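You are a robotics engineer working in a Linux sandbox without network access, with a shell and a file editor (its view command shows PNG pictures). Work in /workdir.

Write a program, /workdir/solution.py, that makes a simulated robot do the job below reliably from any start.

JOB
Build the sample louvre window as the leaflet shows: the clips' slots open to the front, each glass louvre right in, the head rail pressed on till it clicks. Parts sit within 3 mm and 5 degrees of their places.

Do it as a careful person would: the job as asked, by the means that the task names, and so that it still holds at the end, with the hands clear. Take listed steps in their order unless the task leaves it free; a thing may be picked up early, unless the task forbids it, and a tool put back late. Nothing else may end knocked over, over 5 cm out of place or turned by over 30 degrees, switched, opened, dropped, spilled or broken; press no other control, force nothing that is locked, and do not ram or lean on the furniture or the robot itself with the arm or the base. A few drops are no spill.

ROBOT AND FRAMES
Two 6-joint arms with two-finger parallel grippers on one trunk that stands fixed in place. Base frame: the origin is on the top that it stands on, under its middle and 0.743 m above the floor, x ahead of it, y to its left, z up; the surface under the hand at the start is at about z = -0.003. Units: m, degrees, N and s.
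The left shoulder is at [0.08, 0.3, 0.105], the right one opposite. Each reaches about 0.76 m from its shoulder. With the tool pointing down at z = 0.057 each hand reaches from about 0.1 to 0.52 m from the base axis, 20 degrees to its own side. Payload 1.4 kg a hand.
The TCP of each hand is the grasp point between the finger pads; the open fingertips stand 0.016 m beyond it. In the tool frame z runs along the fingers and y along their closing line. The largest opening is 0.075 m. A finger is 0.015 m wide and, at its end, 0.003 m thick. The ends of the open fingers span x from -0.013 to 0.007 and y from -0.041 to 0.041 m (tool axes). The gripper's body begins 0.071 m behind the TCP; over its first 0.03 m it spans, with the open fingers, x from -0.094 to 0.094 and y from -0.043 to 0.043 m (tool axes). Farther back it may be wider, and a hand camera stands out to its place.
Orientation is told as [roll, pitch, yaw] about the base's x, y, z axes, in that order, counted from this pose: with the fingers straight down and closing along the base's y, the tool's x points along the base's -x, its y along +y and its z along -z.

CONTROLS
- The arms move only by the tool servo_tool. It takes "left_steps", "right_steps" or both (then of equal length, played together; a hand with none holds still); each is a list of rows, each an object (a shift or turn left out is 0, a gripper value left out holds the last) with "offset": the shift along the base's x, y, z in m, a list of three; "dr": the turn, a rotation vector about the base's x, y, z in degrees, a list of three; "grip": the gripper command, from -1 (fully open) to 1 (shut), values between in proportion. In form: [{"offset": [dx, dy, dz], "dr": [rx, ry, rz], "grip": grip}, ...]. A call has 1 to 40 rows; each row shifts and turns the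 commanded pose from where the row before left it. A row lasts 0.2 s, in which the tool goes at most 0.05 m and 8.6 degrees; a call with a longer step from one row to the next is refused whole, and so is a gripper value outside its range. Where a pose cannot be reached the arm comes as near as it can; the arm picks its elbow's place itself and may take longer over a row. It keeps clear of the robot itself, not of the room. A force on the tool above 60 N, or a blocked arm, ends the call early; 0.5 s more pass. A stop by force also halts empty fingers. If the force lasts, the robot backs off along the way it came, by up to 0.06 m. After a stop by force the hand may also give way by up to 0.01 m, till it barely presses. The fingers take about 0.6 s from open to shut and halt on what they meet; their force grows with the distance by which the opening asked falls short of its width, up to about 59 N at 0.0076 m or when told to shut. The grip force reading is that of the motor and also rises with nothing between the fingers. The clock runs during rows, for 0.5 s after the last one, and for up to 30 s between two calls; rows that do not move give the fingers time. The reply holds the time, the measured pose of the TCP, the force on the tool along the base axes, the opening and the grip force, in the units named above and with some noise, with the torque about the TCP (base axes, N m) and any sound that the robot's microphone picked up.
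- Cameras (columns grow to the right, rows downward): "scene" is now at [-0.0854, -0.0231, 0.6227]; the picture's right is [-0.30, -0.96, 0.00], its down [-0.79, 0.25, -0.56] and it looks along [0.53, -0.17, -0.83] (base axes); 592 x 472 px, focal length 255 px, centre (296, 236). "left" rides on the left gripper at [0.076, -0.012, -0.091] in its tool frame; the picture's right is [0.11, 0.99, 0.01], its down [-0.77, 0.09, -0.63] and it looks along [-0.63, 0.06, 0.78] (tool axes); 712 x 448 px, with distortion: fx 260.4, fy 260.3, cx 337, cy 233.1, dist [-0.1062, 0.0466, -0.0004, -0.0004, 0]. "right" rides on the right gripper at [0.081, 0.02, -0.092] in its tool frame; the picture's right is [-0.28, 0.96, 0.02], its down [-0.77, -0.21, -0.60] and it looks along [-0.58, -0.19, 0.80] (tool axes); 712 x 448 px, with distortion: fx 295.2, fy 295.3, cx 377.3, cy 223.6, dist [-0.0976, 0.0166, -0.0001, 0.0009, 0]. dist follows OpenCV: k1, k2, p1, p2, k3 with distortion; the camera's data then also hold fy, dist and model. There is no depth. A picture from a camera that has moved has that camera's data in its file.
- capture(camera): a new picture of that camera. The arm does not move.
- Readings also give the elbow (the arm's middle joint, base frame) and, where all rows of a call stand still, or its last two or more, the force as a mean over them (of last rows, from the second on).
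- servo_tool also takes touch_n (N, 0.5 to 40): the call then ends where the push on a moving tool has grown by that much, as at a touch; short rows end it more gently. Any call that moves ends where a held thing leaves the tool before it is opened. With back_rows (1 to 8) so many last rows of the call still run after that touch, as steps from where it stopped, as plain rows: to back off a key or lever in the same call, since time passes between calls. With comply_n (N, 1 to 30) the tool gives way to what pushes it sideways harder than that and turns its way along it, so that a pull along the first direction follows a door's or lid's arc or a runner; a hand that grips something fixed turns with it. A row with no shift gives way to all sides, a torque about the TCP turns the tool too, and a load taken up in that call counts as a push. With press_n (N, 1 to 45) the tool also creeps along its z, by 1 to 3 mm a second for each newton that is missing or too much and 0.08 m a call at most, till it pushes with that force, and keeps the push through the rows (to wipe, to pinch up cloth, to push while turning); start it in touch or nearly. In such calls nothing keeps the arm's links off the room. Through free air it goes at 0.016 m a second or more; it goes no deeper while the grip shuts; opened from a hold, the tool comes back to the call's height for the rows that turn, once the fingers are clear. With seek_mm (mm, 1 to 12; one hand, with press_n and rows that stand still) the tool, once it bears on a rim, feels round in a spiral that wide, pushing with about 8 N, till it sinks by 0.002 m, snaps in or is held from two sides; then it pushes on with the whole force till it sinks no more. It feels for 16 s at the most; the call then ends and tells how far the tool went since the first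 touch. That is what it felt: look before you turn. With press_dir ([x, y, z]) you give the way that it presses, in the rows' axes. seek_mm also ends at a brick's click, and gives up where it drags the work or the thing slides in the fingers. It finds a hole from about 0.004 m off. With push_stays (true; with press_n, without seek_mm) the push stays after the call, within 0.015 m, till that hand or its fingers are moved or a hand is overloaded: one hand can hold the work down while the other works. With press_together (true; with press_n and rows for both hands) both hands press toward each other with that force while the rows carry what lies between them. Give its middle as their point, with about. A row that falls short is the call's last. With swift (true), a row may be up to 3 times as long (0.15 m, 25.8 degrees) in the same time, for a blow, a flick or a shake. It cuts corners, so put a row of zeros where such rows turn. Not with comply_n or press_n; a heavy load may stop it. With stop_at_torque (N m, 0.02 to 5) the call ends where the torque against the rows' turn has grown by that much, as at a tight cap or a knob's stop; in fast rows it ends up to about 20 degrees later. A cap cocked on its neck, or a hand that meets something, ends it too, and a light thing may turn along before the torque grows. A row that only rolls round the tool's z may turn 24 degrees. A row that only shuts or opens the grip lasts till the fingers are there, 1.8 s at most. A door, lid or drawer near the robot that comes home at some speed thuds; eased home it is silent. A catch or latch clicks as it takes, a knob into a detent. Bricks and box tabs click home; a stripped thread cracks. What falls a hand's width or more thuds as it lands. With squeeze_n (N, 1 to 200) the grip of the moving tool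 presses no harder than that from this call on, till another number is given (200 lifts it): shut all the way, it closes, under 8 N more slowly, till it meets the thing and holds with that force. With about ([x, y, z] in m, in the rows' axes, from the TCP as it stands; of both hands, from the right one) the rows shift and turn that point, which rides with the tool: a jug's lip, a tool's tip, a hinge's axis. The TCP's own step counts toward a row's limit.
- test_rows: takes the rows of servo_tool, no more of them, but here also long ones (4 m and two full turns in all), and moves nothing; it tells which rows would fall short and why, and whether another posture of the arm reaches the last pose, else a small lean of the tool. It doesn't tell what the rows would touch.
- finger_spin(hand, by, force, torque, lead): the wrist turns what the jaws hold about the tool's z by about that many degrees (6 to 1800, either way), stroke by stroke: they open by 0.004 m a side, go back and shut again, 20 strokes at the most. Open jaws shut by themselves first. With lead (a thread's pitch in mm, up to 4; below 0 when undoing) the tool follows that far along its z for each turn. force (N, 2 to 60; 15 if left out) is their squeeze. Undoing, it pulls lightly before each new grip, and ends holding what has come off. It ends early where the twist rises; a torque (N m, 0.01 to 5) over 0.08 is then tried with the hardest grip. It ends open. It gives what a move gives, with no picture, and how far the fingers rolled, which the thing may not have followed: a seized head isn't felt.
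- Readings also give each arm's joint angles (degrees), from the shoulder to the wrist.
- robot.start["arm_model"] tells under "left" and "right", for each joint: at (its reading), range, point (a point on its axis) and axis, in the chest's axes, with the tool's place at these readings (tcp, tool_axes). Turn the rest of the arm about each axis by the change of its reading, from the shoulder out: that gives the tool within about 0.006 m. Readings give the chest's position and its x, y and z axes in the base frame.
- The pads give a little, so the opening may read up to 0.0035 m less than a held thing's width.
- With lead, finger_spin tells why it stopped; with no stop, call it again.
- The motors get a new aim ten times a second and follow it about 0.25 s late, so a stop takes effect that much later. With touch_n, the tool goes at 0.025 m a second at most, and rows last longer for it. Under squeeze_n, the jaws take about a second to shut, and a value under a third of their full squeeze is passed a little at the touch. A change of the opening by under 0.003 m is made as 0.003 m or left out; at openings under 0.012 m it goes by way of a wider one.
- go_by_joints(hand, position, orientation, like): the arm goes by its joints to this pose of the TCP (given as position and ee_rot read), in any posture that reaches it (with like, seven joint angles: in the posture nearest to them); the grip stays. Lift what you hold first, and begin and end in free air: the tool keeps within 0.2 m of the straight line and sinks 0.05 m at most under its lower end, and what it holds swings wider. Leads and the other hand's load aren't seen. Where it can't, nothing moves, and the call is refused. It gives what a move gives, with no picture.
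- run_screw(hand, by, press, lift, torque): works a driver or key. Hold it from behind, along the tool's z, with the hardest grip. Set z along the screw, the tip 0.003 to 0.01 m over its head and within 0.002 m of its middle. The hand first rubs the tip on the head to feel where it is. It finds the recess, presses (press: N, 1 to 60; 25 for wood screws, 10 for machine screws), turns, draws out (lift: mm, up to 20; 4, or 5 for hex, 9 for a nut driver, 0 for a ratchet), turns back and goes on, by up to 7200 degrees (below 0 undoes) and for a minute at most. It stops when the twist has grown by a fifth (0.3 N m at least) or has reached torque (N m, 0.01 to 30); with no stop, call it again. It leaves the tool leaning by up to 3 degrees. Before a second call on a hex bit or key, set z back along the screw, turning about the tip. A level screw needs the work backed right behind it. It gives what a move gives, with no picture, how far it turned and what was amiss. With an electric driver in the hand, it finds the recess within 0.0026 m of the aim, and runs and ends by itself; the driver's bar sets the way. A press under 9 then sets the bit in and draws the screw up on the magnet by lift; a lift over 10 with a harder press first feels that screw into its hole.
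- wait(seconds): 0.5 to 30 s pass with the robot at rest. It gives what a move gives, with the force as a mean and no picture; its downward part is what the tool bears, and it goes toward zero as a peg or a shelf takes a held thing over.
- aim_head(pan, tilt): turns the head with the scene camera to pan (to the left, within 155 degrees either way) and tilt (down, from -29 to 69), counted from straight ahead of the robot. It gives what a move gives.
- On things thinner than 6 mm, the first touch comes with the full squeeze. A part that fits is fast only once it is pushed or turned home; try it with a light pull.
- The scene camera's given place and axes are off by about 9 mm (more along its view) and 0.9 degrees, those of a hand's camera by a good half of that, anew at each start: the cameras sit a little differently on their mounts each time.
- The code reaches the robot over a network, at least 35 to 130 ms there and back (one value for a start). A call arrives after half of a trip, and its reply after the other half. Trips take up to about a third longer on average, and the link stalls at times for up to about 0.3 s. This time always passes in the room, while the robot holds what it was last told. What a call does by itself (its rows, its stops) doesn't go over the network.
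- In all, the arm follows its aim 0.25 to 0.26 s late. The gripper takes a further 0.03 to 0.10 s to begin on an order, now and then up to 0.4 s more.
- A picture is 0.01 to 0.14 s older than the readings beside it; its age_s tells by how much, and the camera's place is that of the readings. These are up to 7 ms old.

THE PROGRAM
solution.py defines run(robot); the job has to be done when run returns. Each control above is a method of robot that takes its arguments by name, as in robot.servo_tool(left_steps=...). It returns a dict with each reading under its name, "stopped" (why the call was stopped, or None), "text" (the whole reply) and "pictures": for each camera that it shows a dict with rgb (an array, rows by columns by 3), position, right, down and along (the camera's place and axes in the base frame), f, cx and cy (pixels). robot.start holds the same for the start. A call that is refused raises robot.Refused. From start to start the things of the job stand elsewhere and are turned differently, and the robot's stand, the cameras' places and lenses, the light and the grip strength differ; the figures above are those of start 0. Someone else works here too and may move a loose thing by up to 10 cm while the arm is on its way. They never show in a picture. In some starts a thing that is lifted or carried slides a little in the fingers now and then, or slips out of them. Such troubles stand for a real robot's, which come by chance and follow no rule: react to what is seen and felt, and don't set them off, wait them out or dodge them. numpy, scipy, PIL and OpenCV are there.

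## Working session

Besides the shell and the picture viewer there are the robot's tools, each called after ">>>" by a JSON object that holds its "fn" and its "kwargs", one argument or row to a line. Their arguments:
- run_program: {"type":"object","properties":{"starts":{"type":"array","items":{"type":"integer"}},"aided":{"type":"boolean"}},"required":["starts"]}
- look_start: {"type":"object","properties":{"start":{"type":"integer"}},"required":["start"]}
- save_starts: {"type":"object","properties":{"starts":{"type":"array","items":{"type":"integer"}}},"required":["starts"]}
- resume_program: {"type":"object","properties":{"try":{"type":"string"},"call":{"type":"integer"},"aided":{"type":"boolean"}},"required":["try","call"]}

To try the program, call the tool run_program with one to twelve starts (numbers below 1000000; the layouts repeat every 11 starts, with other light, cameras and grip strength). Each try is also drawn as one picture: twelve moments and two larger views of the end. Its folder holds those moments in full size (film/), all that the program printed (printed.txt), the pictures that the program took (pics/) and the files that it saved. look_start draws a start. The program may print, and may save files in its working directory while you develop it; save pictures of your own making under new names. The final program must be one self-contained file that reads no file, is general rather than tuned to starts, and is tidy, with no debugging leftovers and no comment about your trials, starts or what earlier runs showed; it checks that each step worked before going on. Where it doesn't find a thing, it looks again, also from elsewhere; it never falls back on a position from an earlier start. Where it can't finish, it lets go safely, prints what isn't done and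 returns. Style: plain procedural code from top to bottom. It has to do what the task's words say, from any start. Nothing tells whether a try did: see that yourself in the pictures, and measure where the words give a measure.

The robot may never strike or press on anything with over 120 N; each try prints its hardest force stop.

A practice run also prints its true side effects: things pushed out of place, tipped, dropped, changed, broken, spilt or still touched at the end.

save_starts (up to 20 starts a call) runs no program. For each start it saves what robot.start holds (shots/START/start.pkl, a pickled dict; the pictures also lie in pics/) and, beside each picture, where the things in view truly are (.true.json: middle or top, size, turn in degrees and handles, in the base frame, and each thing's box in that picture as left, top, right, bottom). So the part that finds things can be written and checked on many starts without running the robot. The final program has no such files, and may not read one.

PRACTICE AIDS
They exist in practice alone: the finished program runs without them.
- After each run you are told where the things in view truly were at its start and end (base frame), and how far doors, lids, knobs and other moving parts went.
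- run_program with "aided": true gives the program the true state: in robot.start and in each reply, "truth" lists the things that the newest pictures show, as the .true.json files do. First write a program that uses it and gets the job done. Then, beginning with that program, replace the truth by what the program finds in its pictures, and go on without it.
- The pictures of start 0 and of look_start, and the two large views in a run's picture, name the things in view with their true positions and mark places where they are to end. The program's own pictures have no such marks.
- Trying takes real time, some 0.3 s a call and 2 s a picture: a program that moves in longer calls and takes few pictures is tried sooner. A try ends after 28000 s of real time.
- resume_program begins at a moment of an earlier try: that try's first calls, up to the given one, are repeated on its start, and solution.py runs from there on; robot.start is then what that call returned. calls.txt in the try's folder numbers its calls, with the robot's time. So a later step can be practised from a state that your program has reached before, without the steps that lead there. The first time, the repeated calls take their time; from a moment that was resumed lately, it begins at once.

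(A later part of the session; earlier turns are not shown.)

```bash
cd /workdir && for s in 124 135 146; do grep -A4 "drag [0-9]* \[12" runs/076_start$s/out.txt | grep "frame80\|picked" | tr '\n' ' ' | cut -c1-420; echo; done; echo; grep "frame80\|drag \|found\|picked frame" runs/076_start120/out.txt | sed -n '/drag/,$p' | cut -c1-90 | tr -s ' ' | tr '\n' ';' | cut -c1-3500; echo; echo; sed -n '/drag 9/,/Trace/p' runs/076_start142/out.txt | cut -c1-130
```

```text
   #97 r frame80 m0.56 n246 s31   @99 picked frame 32.300000000000004 [-0.32 -0.35  0.49 -0.16  0.01 -0.07]    #100 r frame80 m0.41 n300 s1    #104 r frame80 m0.57 n257 s1    #135 r frame80 m0.39 n251 s1 

   #91 r frame80 m0.53 n233 s1   @93 picked frame 32.4 [0.3  0.6  0.74 0.05 0.04 0.01]    #94 r frame80 m0.44 n277 s0    #98 r frame80 m0.55 n250 s1    #129 r frame80 m0.58 n247 s1   @132 picked frame 32.4 [-0.97  0.29  2.95  0.28 -0.09  0.35]    #133 r frame80 m0.43 n273 s0    #137 r frame80 m0.51 n248 s0 

   #95 r frame80 m0.60 n176 s2   @97 picked frame 32.5 [ 1.48  1.63  1.52 -0.03 -0.46 -0.02]    #98 r frame80 m0.42 n260 s0    #102 r frame80 m0.51 n228 s1    #127 r frame80 m0.42 n212 s1    #128 l frame80 m0.46 n222 s9 


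 @60 drag 9 [115.91 0. 170.28] [ 0.59 0. -0.81] right; #63 r frame80 m0.37 n203 s1; #68 s frame80 m0.72 n358 s0; #70 r frame80 m0.52 n673 s0; @70 found [ 427.7 -132.67 100.76] [ 0. -0. 63.05]; @73 drag 9 [115.92 0. 170.29] [ 0.77 0. -0.64] right; #76 r frame80 m0.42 n165 s3; #81 s frame80 m0.73 n353 s0; #83 r frame80 m0.51 n925 s4; @83 found [ 427.3 -132.42 100.81] [-0. -0.01 63.45]; @86 drag 4 [-115.88 0. 170.23] [ 0.21 -0. -0.98] right; #89 r frame80 m0.59 n328 s3; @91 picked frame 30.8 [-1.27 0.04 -0.64 -0.49 0.01 0.21]; #92 r frame80 m0.60 n462 s1; #99 r frame80 m0.57 n350 s1; #101 r frame80 m0.59 n350 s0; #103 r frame80 m0.49 n744 s1; @103 found [ 420.79 -141.67 100.78] [-0.01 -0.02 81.11]; @106 drag 19 [115.8 0. 170.11] [-0.77 0. -0.64] left; #109 l frame80 m0.69 n214 s3; @111 picked frame 30.8 [-0.21 -0.79 1.39 -0.42 -0.16 0.08]; #112 l frame80 m0.66 n150 s17; #125 l frame80 m0.60 n169 s2; #126 l frame80 m0.52 n162 s21; #128 l frame80 m0.71 n965 s1; @128 found [ 353.1 -145.26 100.83] [ -0. 0.02 176.51]; @131 drag 25 [-115.82 0. 170.15] [-0.41 0. -0.91] right; #134 r frame80 m0.23 n180 s210; #139 s frame80 m0.74 n382 s0; #141 l frame80 m0.71 n882 s0; @141 found [ 365.41 -221.32 100.82] [ -0. 0.01 177.34]; @144 drag 25 [-115.82 0. 170.14] [-0.41 0. -0.91] right; #147 r frame80 m0.52 n222 s5; @149 picked frame 30.8 [-0.12 0.49 1.4 0.14 0.07 0.07]; #150 r frame80 m0.43 n277 s0; #154 r frame80 m0.53 n219 s1; @157 drag 25 [-115.82 0. 170.14] [-0.59 0. -0.81] right; #160 r frame80 m0.51 n203 s0; @162 picked frame 30.8 [-1. -0.37 -1.99 0.12 0.27 -0.18]; #163 r frame80 m0.43 n224 s1; #167 r frame80 m0.50 n187 s1; @170 drag 25 [-115.82 0. 170.14] [-0.77 0. -0.64] right; #173 r frame80 m0.49 n168 s1; @176 picked frame 30.8 [ 0.26 0.3 -0.22 0.23 -0.05 0.18]; #177 r frame80 m0.36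 n201 s0; #181 r frame80 m0.46 n167 s0; #189 s frame80 m0.73 n380 s0; #191 r frame80 m0.53 n1013 s0; @191 found [ 365.77 -220.34 100.91] [ -0.01 -0. 177.49]; @195 drag 25 [115.82 0. 170.14] [-0.21 0. -0.98] right; #198 r frame80 m0.44 n626 s2; #203 s frame80 m0.73 n372 s2; #205 r frame80 m0.57 n1205 s1; @205 found [ 366.28 -222.2 100.87] [ -0.01 -0.01 177.14]; @208 drag 25 [115.81 0. 170.13] [-0.41 0. -0.91] right; #211 r frame80 m0.44 n586 s3; #216 s frame80 m0.72 n376 s0; #218 l frame80 m0.73 n890 s0; @218 found [ 366.16 -220.85 100.88] [ 0. 0.01 177.53]; @221 drag 25 [115.81 0. 170.13] [-0.59 0. -0.81] right; #224 r frame80 m0.45 n439 s2; #229 s frame80 m0.72 n376 s1; #231 l frame80 m0.72 n1016 s1; @231 found [ 366.08 -219.99 100.86] [ -0.01 0.01 177.69]; @234 drag 24 [115.81 0. 170.12] [-0.77 0. -0.64] right; #237 r frame80 m0.55 n222 s7; @240 picked frame 30.8 [ 0.87 -0.42 1.63 -0.17 -0.35 0.13]; #241 r frame80 m0.55 n152 s4; #247 r frame80 m0.62 n209 s2; #252 s frame80 m0.76 n432 s1; #254 l frame80 m0.70 n1087 s1; @254 found [ 331.32 -153.05 100.59] [ -0. -0.01 -153.09];


  @58 drag 9 [115.75   0.   170.04] [ 0.59  0.   -0.81] right
   #61 r frame80 m0.54 n277 s1
  @63 picked frame 30.700000000000003 [-0.08 -0.37  0.58 -0.01 -0.02 -0.06]
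   #64 r frame80 m0.56 n297 s0
  @64 grip [-0.19  0.01 -0.23 -0.11  0.12  0.01]
  @65 haul [-9.17  0.63  3.07  0.27 -0.07  4.25] [ 0.08  0.34 -0.27 -0.49  0.23  0.3 ] [3.  3.  1.1] 30.700000000000003
  @66 haul [ 0.8   3.62  3.46  1.42 -0.46  0.82] [ 0.17 -0.13 -0.03  0.56 -1.02 -2.01] [2.  1.6 0.4] 31.0
  @67 haul [ 4.77  7.91  2.35  1.61 -1.31  0.66] [ 0.13 -0.23 -0.11  0.21 -1.77 -2.33] [2.  0.1 0.5] 30.900000000000002
  @68 haul [-0.56  6.73  3.05  1.37 -0.73  1.18] [ 0.3  -0.06 -0.42 -0.78 -2.23 -2.45] [ 0.  -2.4 -0.7] 30.900000000000002
  @69 haul [-2.09  3.18  3.28  0.91  0.08  0.57] [ 0.6  -0.13 -0.55 -1.2  -2.77 -2.81] [ 1.6 -1.8  0.3] 30.900000000000002
   #73 r frame80 m0.63 n239 s1
  @73 search frame [ 390.77 -150.88  101.05]
  @74 cands []
  @75 cands []
  @78 cands [1.1  0.99]
   #78 s frame80 m0.82 n509 s0
  @80 cands [1.01 0.94]
   #80 l frame80 m0.77 n751 s1
  @82 cands [0.96 0.78]
   #82 l frame80 m0.71 n694 s1
  @84 cands [0.96 0.91 0.9 ]
   #84 l frame80 m0.74 n749 s0
  @86 cands []
  @88 cands [0.89]
   #88 l frame80 m0.64 n600 s1
Traceback (most recent call last):
```

```bash
cd /workdir && wc -l src/*.py && cat src/f.py
```

```text
   190 src/a.py
   205 src/b.py
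   290 src/c.py
   229 src/d.py
   378 src/e.py
   552 src/f.py
   332 src/g.py
  2176 total


# ------------------------------------------------------------------ picking and placing


def width_across(thing, grip):
    """Width of a thing between the fingers."""
    body = grid(*thing.kind.hull[-1].reshape(3, 2))
    return np.ptp(body @ grip[:3, 1]) * size()


def opening_for(thing, grip):
    return min(75, width_across(thing, grip) + 22)


def scaled(m):
    m = np.array(m)
    m[..., :3, 3] *= size()
    return m


def before(arm, m, distance=45):
    """Where the tool stands before it goes in to grip; high up, the wrist has to lean outward."""
    m = pose(Z * distance / 2) @ m @ pose(-Z * distance * 0.7)
    for _ in range(distance // 15):
        q = solve(arm, m)
        lean = np.clip(q[..., 3:4] - 82, 0, 8) * -0.8
        m = plus(m, np.concatenate([0 * q[..., :3], apply(spin(Z, q[..., 0]), Y) * lean], -1))
    return m


def untried(arm, poses):
    """Which of these tool poses are unlike all at which a grip has failed."""
    return np.all([abs(solve(arm, poses) - q).max(1) > 7 for q in arm.failed], 0)


def ease(arm, thing, at, grips):
    """Free space for each grip on a thing at that pose; below zero if it can't be had."""
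    poses = at @ grips
    gap = np.full(len(poses), -1.0)
    i = np.flatnonzero((poses[:, 2, 2] < -0.4) & among(held(arm), (None, thing)))
    for back in (0, 45):
        i = i[leeway(solve(arm, before(arm, poses[i], back))) > 3] if len(i) else i
    gap[i] = 20
    for back in (0, 22, 45):
        if len(i):
            free = clearance(arm, solve(arm, before(arm, poses[i], back)), opening_for(thing, grips[0]), [thing])
            gap[i] = np.minimum(gap[i], free - 2)
            i = i[gap[i] > 0]
    return np.where(untried(arm, poses), gap, -1)


def check(arm, *things, sigmas=None):
    """Takes a picture with that hand and says whether all these things are where they should be."""
    shot = take(arm)
    return all([observe(shot, t, SLIP if is_arm(t.on) else loose(4, 3) if sigmas is None else sigmas)
                for t in things])


SLIP = np.array([3, 0.5, 3, 1, 6, 1])


def holds(arm, thing):
    return abs(arm.width - width_across(thing, inv(thing.pose))) < 4


def above(arm, m):
    """Where the tool takes a thing that it lifts: straight up, if it can."""
    return pose(Z * 40) @ m if leeway(solve(arm, pose(Z * 40) @ m)) > 3 else before(arm, m)


def approach(arm, thing, grip, opening):
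    """Takes the empty hand to a grip. False if there is no way or the thing isn't there."""
    set_opening(arm, opening)
    target = place(thing) @ grip
    if not travel(arm, solve(arm, before(arm, target))):
        return False
    if not check(arm, thing):
        search(thing)
        if norm(minus(place(thing) @ grip, target)) < 6:  # it is there, but can't be made out from this grip
            arm.failed.append(solve(arm, target))
        return False
    target = place(thing) @ grip
    glide(arm, before(arm, target, 22), target, step=12)
    settle(arm, target, 2.5, 2)
    if norm(minus(target, tool(arm))) < 9:
        return True
    print("short", minus(target, tool(arm)))  # dev
    arm.failed.append(solve(arm, target))
    glide(arm, before(arm, target), step=12)
    return False


def pick(arm, thing, grip):
    """Grips a thing and lifts it. False, with the hand empty, if that fails."""
    if not approach(arm, thing, grip, opening_for(thing, grip)):
        return False
    target, thing.home = place(thing) @ grip, (thing.on, inv(place(thing.on)) @ place(thing))
    set_opening(arm, 0)
    put(thing, arm, target @ inv(grip), (1.5, 1.5, 1.5, 1, 1.5, 1))
    thing.pose[1, 3] = inv(grip)[1, 3]
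    note("picked", thing.kind.name, arm.width, minus(target, tool(arm)))  # dev
    if holds(arm, thing) and thing is not W.frame:
        glide(arm, above(arm, target), step=10)
    if holds(arm, thing) and check(arm, thing):
        note("grip", minus(inv(tool(arm)) @ place(thing), inv(grip)))  # dev
        return True
    arm.failed.append(solve(arm, target))
    if holds(arm, thing):
        glide(arm, target, step=12)
    let_go(arm, thing, target @ inv(grip))
    return False


def carrying(arm, at):
    """The tool pose that brings what the hand holds to this pose."""
    return at @ inv(place(held(arm))) @ tool(arm)


def let_go(arm, thing, at):
    """Opens the hand on a thing that rests at that pose, backs off and sees where it is."""
    set_opening(arm, opening_for(thing, inv(thing.pose)))
    put(thing, thing.home[0], at, loose(3, 3))
    glide(arm, before(arm, tool(arm), 22), before(arm, tool(arm)), step=15)
    if not check(arm, thing, sigmas=loose(8, 10)):
        search(thing)


def set_down(arm, at):
    thing = held(arm)
    if not travel(arm, solve(arm, above(arm, carrying(arm, at)))):
        raise Trouble("no way to set down the " + thing.kind.name)
    check(arm, thing)
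    glide(arm, pose(Z * 3) @ carrying(arm, at), step=12)
    settle(arm, carrying(arm, at), 1.5, 1)
    let_go(arm, thing, at)


def free_spots(thing, avoid):
    """Places on the table with room for a thing, the handiest first, clear of these poses of the frame."""
    spots = grid(range(120, 640, 20), range(-560, 200, 20), 15)
    spots = spots[[cv2.pointPolygonTest(W.top, (x, y), True) > 30 for x, y, _ in spots]]
    gap = np.minimum(room(spots, 0, [thing], thing.kind.radius + 50), box_distance(PLATES, spots))
    for at in avoid:
        gap = np.minimum(gap, box_distance(FRAME.hull * size(), apply(inv(at), spots)) - 25)
    reach = norm((spots - W.right.shoulder)[:, :2], axis=1)
    cost, chosen = norm(spots - middle(thing), axis=1) / 12 + ((reach - 380) / 25) ** 2 - gap, []
    for i in np.argsort(cost):
        if gap[i] > 38 and all(norm(spots[i, :2] - c) > 60 for c in chosen):
            chosen.append(spots[i, :2])
    return chosen[:10]


def plan_move(thing, avoid):
    """First step (arm, grip, new pose) of the regrips that lead to one of the right hand's final grips."""
    grips, finals = scaled(thing.kind.grips), final_grips(thing.kind)
    bias = np.tile(np.linspace(0, 14, len(grips)), 2) + np.repeat([6, 0], len(grips))

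    def options(at):
        return np.concatenate([ease(arm, thing, at, grips) for arm in W.arms])

    now = options(place(thing))
    faces = thing.kind.faces[:1 if place(thing)[2, 2] > 0.9 else None]
    for spot in free_spots(thing, avoid) if now.max() > 0 else ():
        poses = np.concatenate([resting(thing.kind, spot, np.arange(0, 360, 20), face) for face in faces])
        value = np.array([ease(W.right, thing, at, finals).max() for at in poses])
        if value.max() <= 0:
            continue
        twist = [abs(solve(W.right, at @ finals)[:, 5]).min() for at in poses]
        value = np.where(value > 0, value - np.divide(twist, 8), -np.inf)
        table = np.array([options(at) for at in poses])
        table = np.where(table > 0, table / 2 - bias / 2 - 30, -np.inf)
        for _ in range(4):
            onward = table + value[:, None]
            value = np.maximum(value, (table + onward.max(0)).max(1))
        onward += np.where(now > 0, now - bias, -np.inf)
        if np.isfinite(onward.max()):
            i, j = np.unravel_index(onward.argmax(), onward.shape)
            return W.arms[j // len(grips)], grips[j % len(grips)], poses[i]
    return None


def shift(thing, avoid=()):
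    """Sets a thing down where it is better to take. False if no hand can do that."""
    move = plan_move(thing, avoid)
    if move:
        arm, grip, at = move
        note("shift", thing.kind.name, thing.number, arm.name, middle(thing), at[:2, 3], yaw_of(at))  # dev
        if pick(arm, thing, grip):
            set_down(arm, at)
        if arm is W.left:
            rest(arm)
    return bool(move)


def plan_rake(thing, pinch):
    """Tool poses that pull a thing toward the right shoulder as far as there is room, or None."""
    arm, ways = W.right, []
    top = apply(place(thing), thing.kind.corners * size())[:, 2].max()
    outward = spin(Z, np.degrees(np.arctan2(*(middle(thing) - arm.shoulder)[1::-1])))
    tilts, rolls = grid(range(20, 72, 3), (0, 12, -12) if pinch else (0, 30, -30, 60, -60)).T
    hands = np.concatenate([outward @ spin(Z, swing) @ spin(Y, 180 - tilts) @ spin(Z, rolls, -15 * Z)
                            for swing in (0, 20, -20)])
    for x, beyond, veer in grid((-95, 95) if thing is W.rail else 0, (7, 0, -7) if pinch else (34, 26, 18, 10),
                                (0, -15, 15, -30, 30, -45, 45)):
        tip = apply(place(thing), (thing.kind.middle + x * X) * size()) + apply(outward, beyond * X)
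        tip[2] = top - 10 * pinch
        tips = apply(spin(Z, veer, tip) @ outward, grid(-np.arange(0, 200 if x else 100, 15), 0, 0))
        free = (room(tips * (1, 1, 0), 30, [thing]) > 0) & (norm(tips - arm.shoulder, axis=1) > 440)
        tips = tips[:3 + np.cumprod(free[3:]).sum()]
        slack = np.min([leeway(solve(arm, before(arm, pose(tip) @ hands, d))) for d in (0, 45)], 0)
        for hand in hands[slack > 3]:
            q = solve(arm, pose(tips) @ hand)
            gaps = np.where(leeway(q) > 3, clearance(arm, q, 70 * pinch, [thing]), 0)
            count = np.cumprod(gaps > 4).sum()
            if count > 2:
                merit = count + beyond + gaps[:count].min() - norm(tip - arm.shoulder) / 40 - abs(veer) / 30
                ways.append((merit, pose(tips[:count]) @ hand))
                if gaps[:count].min() > 12:
                    break
    return max(ways, key=lambda way: way[0])[1] if ways else None


def rake(thing):
    """Pulls a thing nearer that lies too far off: pinched at its top, or else hooked by its far edge."""
    arm = W.right
    for pinch in (False,) if thing is W.rail else (True, False):
        way = plan_rake(thing, pinch) if norm(middle(thing) - arm.shoulder) > 460 else None
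        if way is None:
            continue
        way = inv(place(thing)) @ way
        note("rake", thing.kind.name, pinch, middle(thing), len(way), way[0][:3, 3], solve(arm, place(thing) @ way[0]))  # dev
        if approach(arm, thing, way[0], 70 * pinch):
            way = place(thing) @ way
            set_opening(arm, 0, squeeze_n=7)  # a hard pinch on its corners would shoot it away
            glide(arm, *(pose(Z * (0 if pinch else -14)) @ way), step=8)
            set_opening(arm, 75 * pinch, squeeze_n=200)
            put(thing, None, pose((way[-1] - way[0])[:3, 3] * (1 if pinch else 0.6)) @ place(thing), loose(9, 9))
            glide(arm, pose(Z * 12) @ way[-1], before(arm, way[-1]), step=15)
            search(thing)
        return True
    return False


def fetch(things):
    """Gets one of the things into the right hand with one of its final grips."""
    finals = final_grips(things[0].kind)
    for _ in range(12):
        if held(W.right):
            return held(W.right)
        gaps = np.array([ease(W.right, thing, place(thing), finals) for thing in things])
        if gaps.max() > 0:
            i, j = np.unravel_index(gaps.argmax(), gaps.shape)
            pick(W.right, things[i], finals[j])
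        else:
            things.sort(key=lambda t: norm(middle(t) - W.right.shoulder))
            if not any(map(shift, things)) and not any(map(rake, things)):
                break
    W.fallen.append(things[0])
    raise Trouble("can't get hold of a " + things[0].kind.name)


# ------------------------------------------------------------------ taking a louvre or the head rail


def way_in(arm, poses, opening):
    """Least free space on a straight way in to each of these tool poses; below zero if there is none."""
    gap = np.full(len(poses), 30.0)
    for back in (0, 10, 20, 35, 55):
        i = np.flatnonzero(gap > 0)
        if len(i):
            q = solve(arm, poses[i] @ pose(-back * Z))
            fine = leeway(q) > 4
            gap[i[~fine]] = -1
            if fine.any():
                gap[i[fine]] = np.minimum(gap[i[fine]], clearance(arm, q[fine], opening))
    return gap


def reach_in(arm, thing, grip, opening):
    """Takes the open fingers straight onto a thing, looking twice on the way."""
    set_opening(arm, opening)
    there = travel(arm, solve(arm, place(thing) @ grip @ pose(-55 * Z)))
    for back in (32, 0):
        if not there or not check(arm, thing):
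            arm.failed.append(solve(arm, place(thing) @ grip))
            raise Trouble("the hand did not get to the " + thing.kind.name)
        target = place(thing) @ grip @ pose(-back * Z)
        glide(arm, target, step=6)
        settle(arm, target, 1.5, 2)


def by_middle(grips):
    """Which of these grips hold a louvre by the middle of a long edge, as it has to be for the frame."""
    return (abs(grips[..., 0, 3]) < 25) & (abs(grips[..., 2, 2]) > 0.92)


def plan_scoop(louvre):
    """The best (arm, grip, slant of the fingers against that grip, opening) for a fallen louvre."""
    points = np.r_[grid((0, -45, 45, -86, 86), 0, (-26, 26)), grid((-89, 89), 0, 0)]
    faces = scaled(np.concatenate([grips_round(point, 0 * X, [0]) for point in points]))
    faces = faces[box_distance(LOUVRE.hull * size(), apply(faces, -17 * Z)) > 0]
    options = [(faces, slant, 22 + 0.35 * abs(slant)) for slant in (0, -12, 12, -24, 24, -34, 34)]
    if 70 * size() < 74.6:
        edges = np.concatenate([grips_round(x * X, 90 * X, [18]) for x in (-40, 40, -60, 60)])
        options.append((edges[abs(edges[:, 1, 2]) > 0.98], 0, 82))
    plans = []
    for arm, (grips, slant, opening) in itertools.product(W.arms, options):
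        poses = place(louvre) @ slanted(grips, slant)
        gaps = way_in(arm, poses, opening)
        merits = np.minimum(gaps, 5) - abs(slant) / 12 + (2 if arm is W.right else 4 * by_middle(grips))
        plans += [(merits[i], arm, grips[i], slant, opening) for i in np.flatnonzero((gaps > 1) & untried(arm, poses))]
    if not plans:
        raise Trouble("no hand can get at the fallen louvre")
    return max(plans, key=lambda plan: plan[0])[1:]


def slanted(grips, slant):
    return grips @ spin(X, slant, 4 * Z) @ pose(-4 * Z)


def scoop(louvre):
    """Picks up a fallen louvre: by its faces where it juts out, or else across its width."""
    arm, grip, slant, opening = plan_scoop(louvre)
    note("scoop", arm.name, grip[:3, 3], grip[:3, 2], slant, opening)  # dev
    W.fallen.append(louvre)
    if opening > 70:
        # One finger goes down beside an edge and slides up to it; that leaves the most room for the other.
        reach_in(arm, louvre, grip @ pose(-8 * Z), opening)
        touch, target = 35 * size() - 39.5, place(louvre) @ grip
        shifts = [(0, touch + 7, -5), (0, touch + 7, 3), (0, touch, 3), (0, touch, 8), (0, touch, 8), (0, -2, 6)]
        glide(arm, *(target @ spin(X, [5, 5, 5, 0, 0, 0], shifts)), step=2)
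        set_opening(arm, 0)
    else:
        # Under a light squeeze, the louvre swings into line with the fingers as they rise.
        reach_in(arm, louvre, slanted(grip, slant), opening)
        target = place(louvre) @ slanted(grip, slant)
        set_opening(arm, 0, squeeze_n=14)
        lowest = [apply(at, LOUVRE.corners * size())[:, 2].min() for at in (place(louvre), target @ inv(grip))]
        glide(arm, pose(Z * max(lowest[0] - lowest[1], 0)) @ target, step=5)
        set_opening(arm, 0, squeeze_n=200)
    arm.failed.append(solve(arm, target))
    note("scooped", arm.width, arm.force)  # dev
    if abs(arm.width - width_across(louvre, grip)) > 4:
        glide(arm, target, step=6)
        set_opening(arm, opening)
        glide(arm, target @ pose(-55 * Z), step=8)
        raise Trouble("the fingers missed the fallen louvre")
    put(W.fallen.pop(), arm, tool(arm) @ inv(grip), SLIP)
    glide(arm, above(arm, tool(arm)), step=6)
    check(arm, louvre)


def hand_over(thing, grips):
    """Passes a thing to the other hand, which takes it with one of these grips."""
    giver, taker, opening = thing.on, other_arm(thing.on), opening_for(thing, grips[0]) + 2
    grips = W.random.choice(grips, 20000)
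    poses = pose(W.random.uniform((200, -40, 200), (420, 140, 400), (len(grips), 3)),
                 Rotation.random(len(grips), W.random).as_rotvec(degrees=True))
    giving, taking = solve(giver, carrying(giver, poses)), solve(taker, poses @ grips)
    slack = np.minimum.reduce([leeway(giving), leeway(taking), giving[:, 1] + 45, taking[:, 1] + 45])
    rest(taker)
    set_opening(taker, opening)
    for i in np.argsort(-slack)[:200]:
        if (slack[i] > 4 and clearance(giver, giving[[i]])[0] > 25 and apart(giver, giving[i], taking[i]) > 6
                and way_in(taker, (poses @ grips)[[i]], opening)[0] > 20 and travel(giver, giving[i])):
            break
    else:
        raise Trouble("the hands can't meet to pass the " + thing.kind.name)
    note("hand_over", giver.name, poses[i][:3, 3], giving[i], taking[i], apart(giver, giving[i], taking[i]))  # dev
    check(giver, thing)
    reach_in(taker, thing, grips[i], opening)
    set_opening(taker, 0)
    if abs(taker.width - width_across(thing, grips[i])) < 3:
        put(thing, taker, tool(taker) @ inv(grips[i]), SLIP / 2)
    free = other_arm(thing.on)
    set_opening(free, free.width + 22)
    glide(free, tool(free) @ pose(-55 * Z), step=8)
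    rest(free)
    check(thing.on, thing)


def take_louvre():
    """Gets a louvre into the left hand: first one that has fallen, else the next from the stand."""
    arm, grips = W.left, scaled(LOUVRE.grips)
    for _ in range(8):
        louvre = held(arm) or held(W.right)
        if louvre and louvre.on is arm and by_middle(inv(place(louvre)) @ tool(arm)):
            return louvre
        if louvre:
            edges = scaled(spin(Y, 90, 62 * X)) @ grips if louvre.on is arm else grips
            hand_over(louvre, np.r_[edges, spin(Y, 180) @ edges])
            continue
        fallen = [t for t in spare(LOUVRE) if t.on is None]
        louvres = fallen or sorted(spare(LOUVRE), key=lambda t: middle(t)[1])
        gaps = np.array([ease(arm, t, place(t), grips) for t in louvres])
        i, j = np.unravel_index(np.minimum(gaps, 5).argmax(), gaps.shape)
        if gaps.max() > 0:
            pick(arm, louvres[i], grips[j])
        elif fallen:
            scoop(fallen[0])
    raise Trouble("can't get hold of a louvre")


def rail_ends(rolls, back, sides=(-1, 1)):
    """Grips near the head rail's ends: from underneath for a roll of 0, from a side for one of 90 degrees."""
    roll, side, tilt, flip = grid(rolls, sides, (40, 25, 55, 10, -5, -20), (0, 180)).T
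    return scaled(spin(X, roll, np.outer(side, 78 * X) + 8 * Z) @ spin(Y, -side * tilt) @ spin(Z, flip, -back * Z))


def take_rail():
    """Gets the head rail into the right hand; if it has fallen over, by way of the left one."""
    rail = W.rail
    if rail.on is None and place(rail)[2, 2] > 0.9:
        return fetch([rail])
    for arm, ends in itertools.product(W.arms, (rail_ends(0, 15), rail_ends((90, -90), 14), rail_ends((90, -90), 23))):
        gaps = ease(arm, rail, place(rail), ends)
        if rail.on is None and gaps.max() > 0:
            pick(arm, rail, ends[np.minimum(gaps, 3).argmax()])
    if rail.on is W.right:
        hand_over(rail, rail_ends(0, 10, -np.sign(inv(rail.pose)[0, 3])))
    if rail.on is W.left:
        hand_over(rail, final_grips(RAIL))
    if rail.on is not W.right:
        raise Trouble("can't get hold of the fallen head rail")
    return rail


# ------------------------------------------------------------------ the frame


def workable(poses, grips):
    """Those of the grips with which the right hand can hold a part at all these poses in the frame."""
    grips, site = scaled(grips), place(W.frame) if on_site(20, 10) else W.site
    slack = np.min([leeway(solve(W.right, site @ at @ grips)) for at in poses], 0)
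    return grips[slack >= min(5, slack.max())]


def clip_at(kind, height):
    """Pose in the frame of a clip whose underside is at that nominal height."""
    return scaled(spin(Z, 0 if kind is LEFT_CLIP else 180, (kind.side * CLIP_X, 0, height + CLIP_HEIGHT / 2)))


def leaning(kind, lean, gap, height):
    """Pose in the frame of a clip that leans on a corner of its foot, so far off the channel's corner."""
    corner = np.array([-17, -12 * kind.side, -20]) * size()
    tilt = pose(corner + (gap, kind.side * gap, height), (8 * kind.side * lean, -11 * lean, 0))
    return clip_at(kind, JAMB_TOP) @ tilt @ pose(-corner)


def final_grips(kind):
    """Across the part's width, with the hand leaning toward the right shoulder once it is in the frame."""
    if kind is RAIL:
        grips = workable([spin(Z, 180, Z * (JAMB_TOP * size() + 35))], spin(Y, [156, 150, 144, 138], Z * 17))
        return np.r_[grips, spin(Z, 180) @ grips]
    turn, x = (180, 13) if kind is LEFT_CLIP else (0, 4)
    return workable([leaning(kind, lean, 2, 22) for lean in (0, 1)],
                    spin(Z, turn, (x, 0, 12)) @ spin(Y, np.arange(154, 130, -4)))


def off_frame(thing, poses):
    """Least distance of a thing from the frame at these poses."""
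    points = apply(inv(poses) @ place(thing), thing.kind.points[::10] * size())
    return box_distance(FRAME.hull * size(), points.reshape(-1, 3)).min()


def frame_way():
    """Poses through which to slide the frame: in line with the right arm, its front to the left one."""
    start, ways = place(W.frame), []
    rim = np.r_[grid(range(-145, 146, 29), (-55, 0, 55), 10), grid((-125, 125), 0, (100, 200))] * size()
    small = spare(LEFT_CLIP, RIGHT_CLIP, RAIL)
    share = np.linspace(0, 1, 25)[:, None]
    bow = np.sin(share * np.pi)
    far = min(360, 730 - 380 * size())  # the hand has to reach over the farther jamb
    reaches = np.unique(np.maximum(far - np.array([0, 15, 30]), 305))
    for bearing, reach, *detour in grid(range(18, 39, 4), reaches, (0, -40, 40), (0, -40, 40, -80, 80), 0):
        goal = resting(FRAME, apply(spin(Z, bearing, W.right.shoulder), X * reach)[:2], bearing + 180)
        way = pose(bow * detour) @ plus(start, share * minus(goal, start))
        points = apply(way, rim).reshape(-1, 3)
        gaps = np.minimum(room(points, 0, small + whole(W.frame), 70), box_distance(PLATES, points)).reshape(25, -1)
        stray = bow * abs(minus(goal, start)[5]) / 4
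        tight = 3 * max(0, 20 - gaps.min()) + max(0, 20 - (gaps - stray).min()) / 1.5
        front = room(apply(goal, rim), 0, small + whole(W.frame), 110).min()
        swept = [t for t in small if off_frame(t, way) < 4 or off_frame(t, goal) < 35]
        cost = tight - front / 7 + 8 * len(swept) + (bearing - 31) ** 2 / 5 + norm(detour, 1) / 20
        ways.append((cost, way, swept))
    return min(ways, key=lambda w: w[0])[1:]


def on_site(shift, turn):
    miss = np.full(6, np.inf) if W.site is None else minus(place(W.frame), W.site)
    return norm(miss[:2]) < shift and abs(miss[5]) < turn


def haul(arm, poses):
    """Takes the tool through poses against friction, adding to the commands what the soft joints fall short by."""
    trim, length = arm.trim, norm(np.diff(poses[:, :3, 3], axis=0), axis=1).sum()
    for steps in np.array_split(poses, min(len(poses), 2 + int(length / 30))) + [poses[-1:]] * 6:
        glide(arm, *steps, step=8, still=2)
        miss = minus(poses[-1], tool(arm))
        note("haul", minus(steps[-1], tool(arm)), arm.trim, arm.force, arm.width)  # dev
        if norm(miss[:2]) < 6 and norm(miss[3:]) < 2:
            break
        arm.trim = np.clip(arm.trim + 0.6 * (solve(arm, steps[-1]) - arm.q), -MOST_TRIM, MOST_TRIM)
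    arm.trim = trim
    glide(arm, *[tool(arm)] * 2)


def plan_drag(arm, way):
    """How many of these poses a hand can slide the frame through, how far the hand goes, and its grip."""
    x, z = (JAMB_X, JAMB_TOP - 36) if spare(LOUVRE) else (JAMB_X + 5, JAMB_TOP - 7)  # clear of the top louvre
    # Held by a jamb's front and back, the frame can't tip over sideways in the fingers.
    grips = scaled([spin(Z, yaw, (side * x, 0, z)) @ spin(Y, 180 + tilt) for tilt, side, yaw
                    in grid((0, -12, 12, -24, 24, -36, 36, -50), (-1, 1), (0, 180))])
    fine = [(gap > 0) & (leeway(q) > 4) & (clearance(arm, q, 30, whole(W.frame)) > 8)
            for gap, q in zip(ease(arm, W.frame, way[0], grips), (solve(arm, way @ grip) for grip in grips))]
    lengths = np.round(norm(((way[-1] - way[0]) @ grips)[:, :2, 3], axis=1))
    return max(zip(np.cumprod(fine, 1).sum(1), lengths, grips), key=lambda plan: plan[:2])


def drag(way):
    """Slides the frame, held by a jamb, as far through these poses as one grip of either hand allows."""
    frame = W.frame
    for arm in W.arms:
        rest(arm)
    arm, count, _, grip = max(((arm, *plan_drag(arm, way)) for arm in (W.right, W.left)), key=lambda plan: plan[1])
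    note("drag", count, grip[:3, 3], grip[:3, 2], arm.name)  # dev
    if count > 1 and pick(arm, frame, grip):
        haul(arm, pose(3 * Z) @ way[1:count] @ inv(way[0]) @ tool(arm))  # eased up, it slides more lightly
        let_go(arm, frame, resting(FRAME, place(frame)[:2, 3], yaw_of(place(frame))))
        search(frame)  # it may have twisted in the fingers, which one jamb alone doesn't show
        note("dragged", minus(place(frame), way[count - 1]))  # dev
    rest(W.left)


def turn_frame():
    """Clears the way and slides the frame to where both hands can work on it, unless it is there."""
    if on_site(20, 10):
        return
    for _ in range(8):
        way, swept = frame_way()
        W.site = way[-1]
        note("way", way[-1][:2, 3], yaw_of(way[0]), yaw_of(way[-1]), len(swept))  # dev
        for thing in swept:
            if thing is not W.rail:
                shift(thing, way)
        drag(way)
        if on_site(15, 7):
            return
    if not on_site(50, 15):
        raise Trouble("the frame can't be turned toward the hands")
    W.site = place(W.frame)
```

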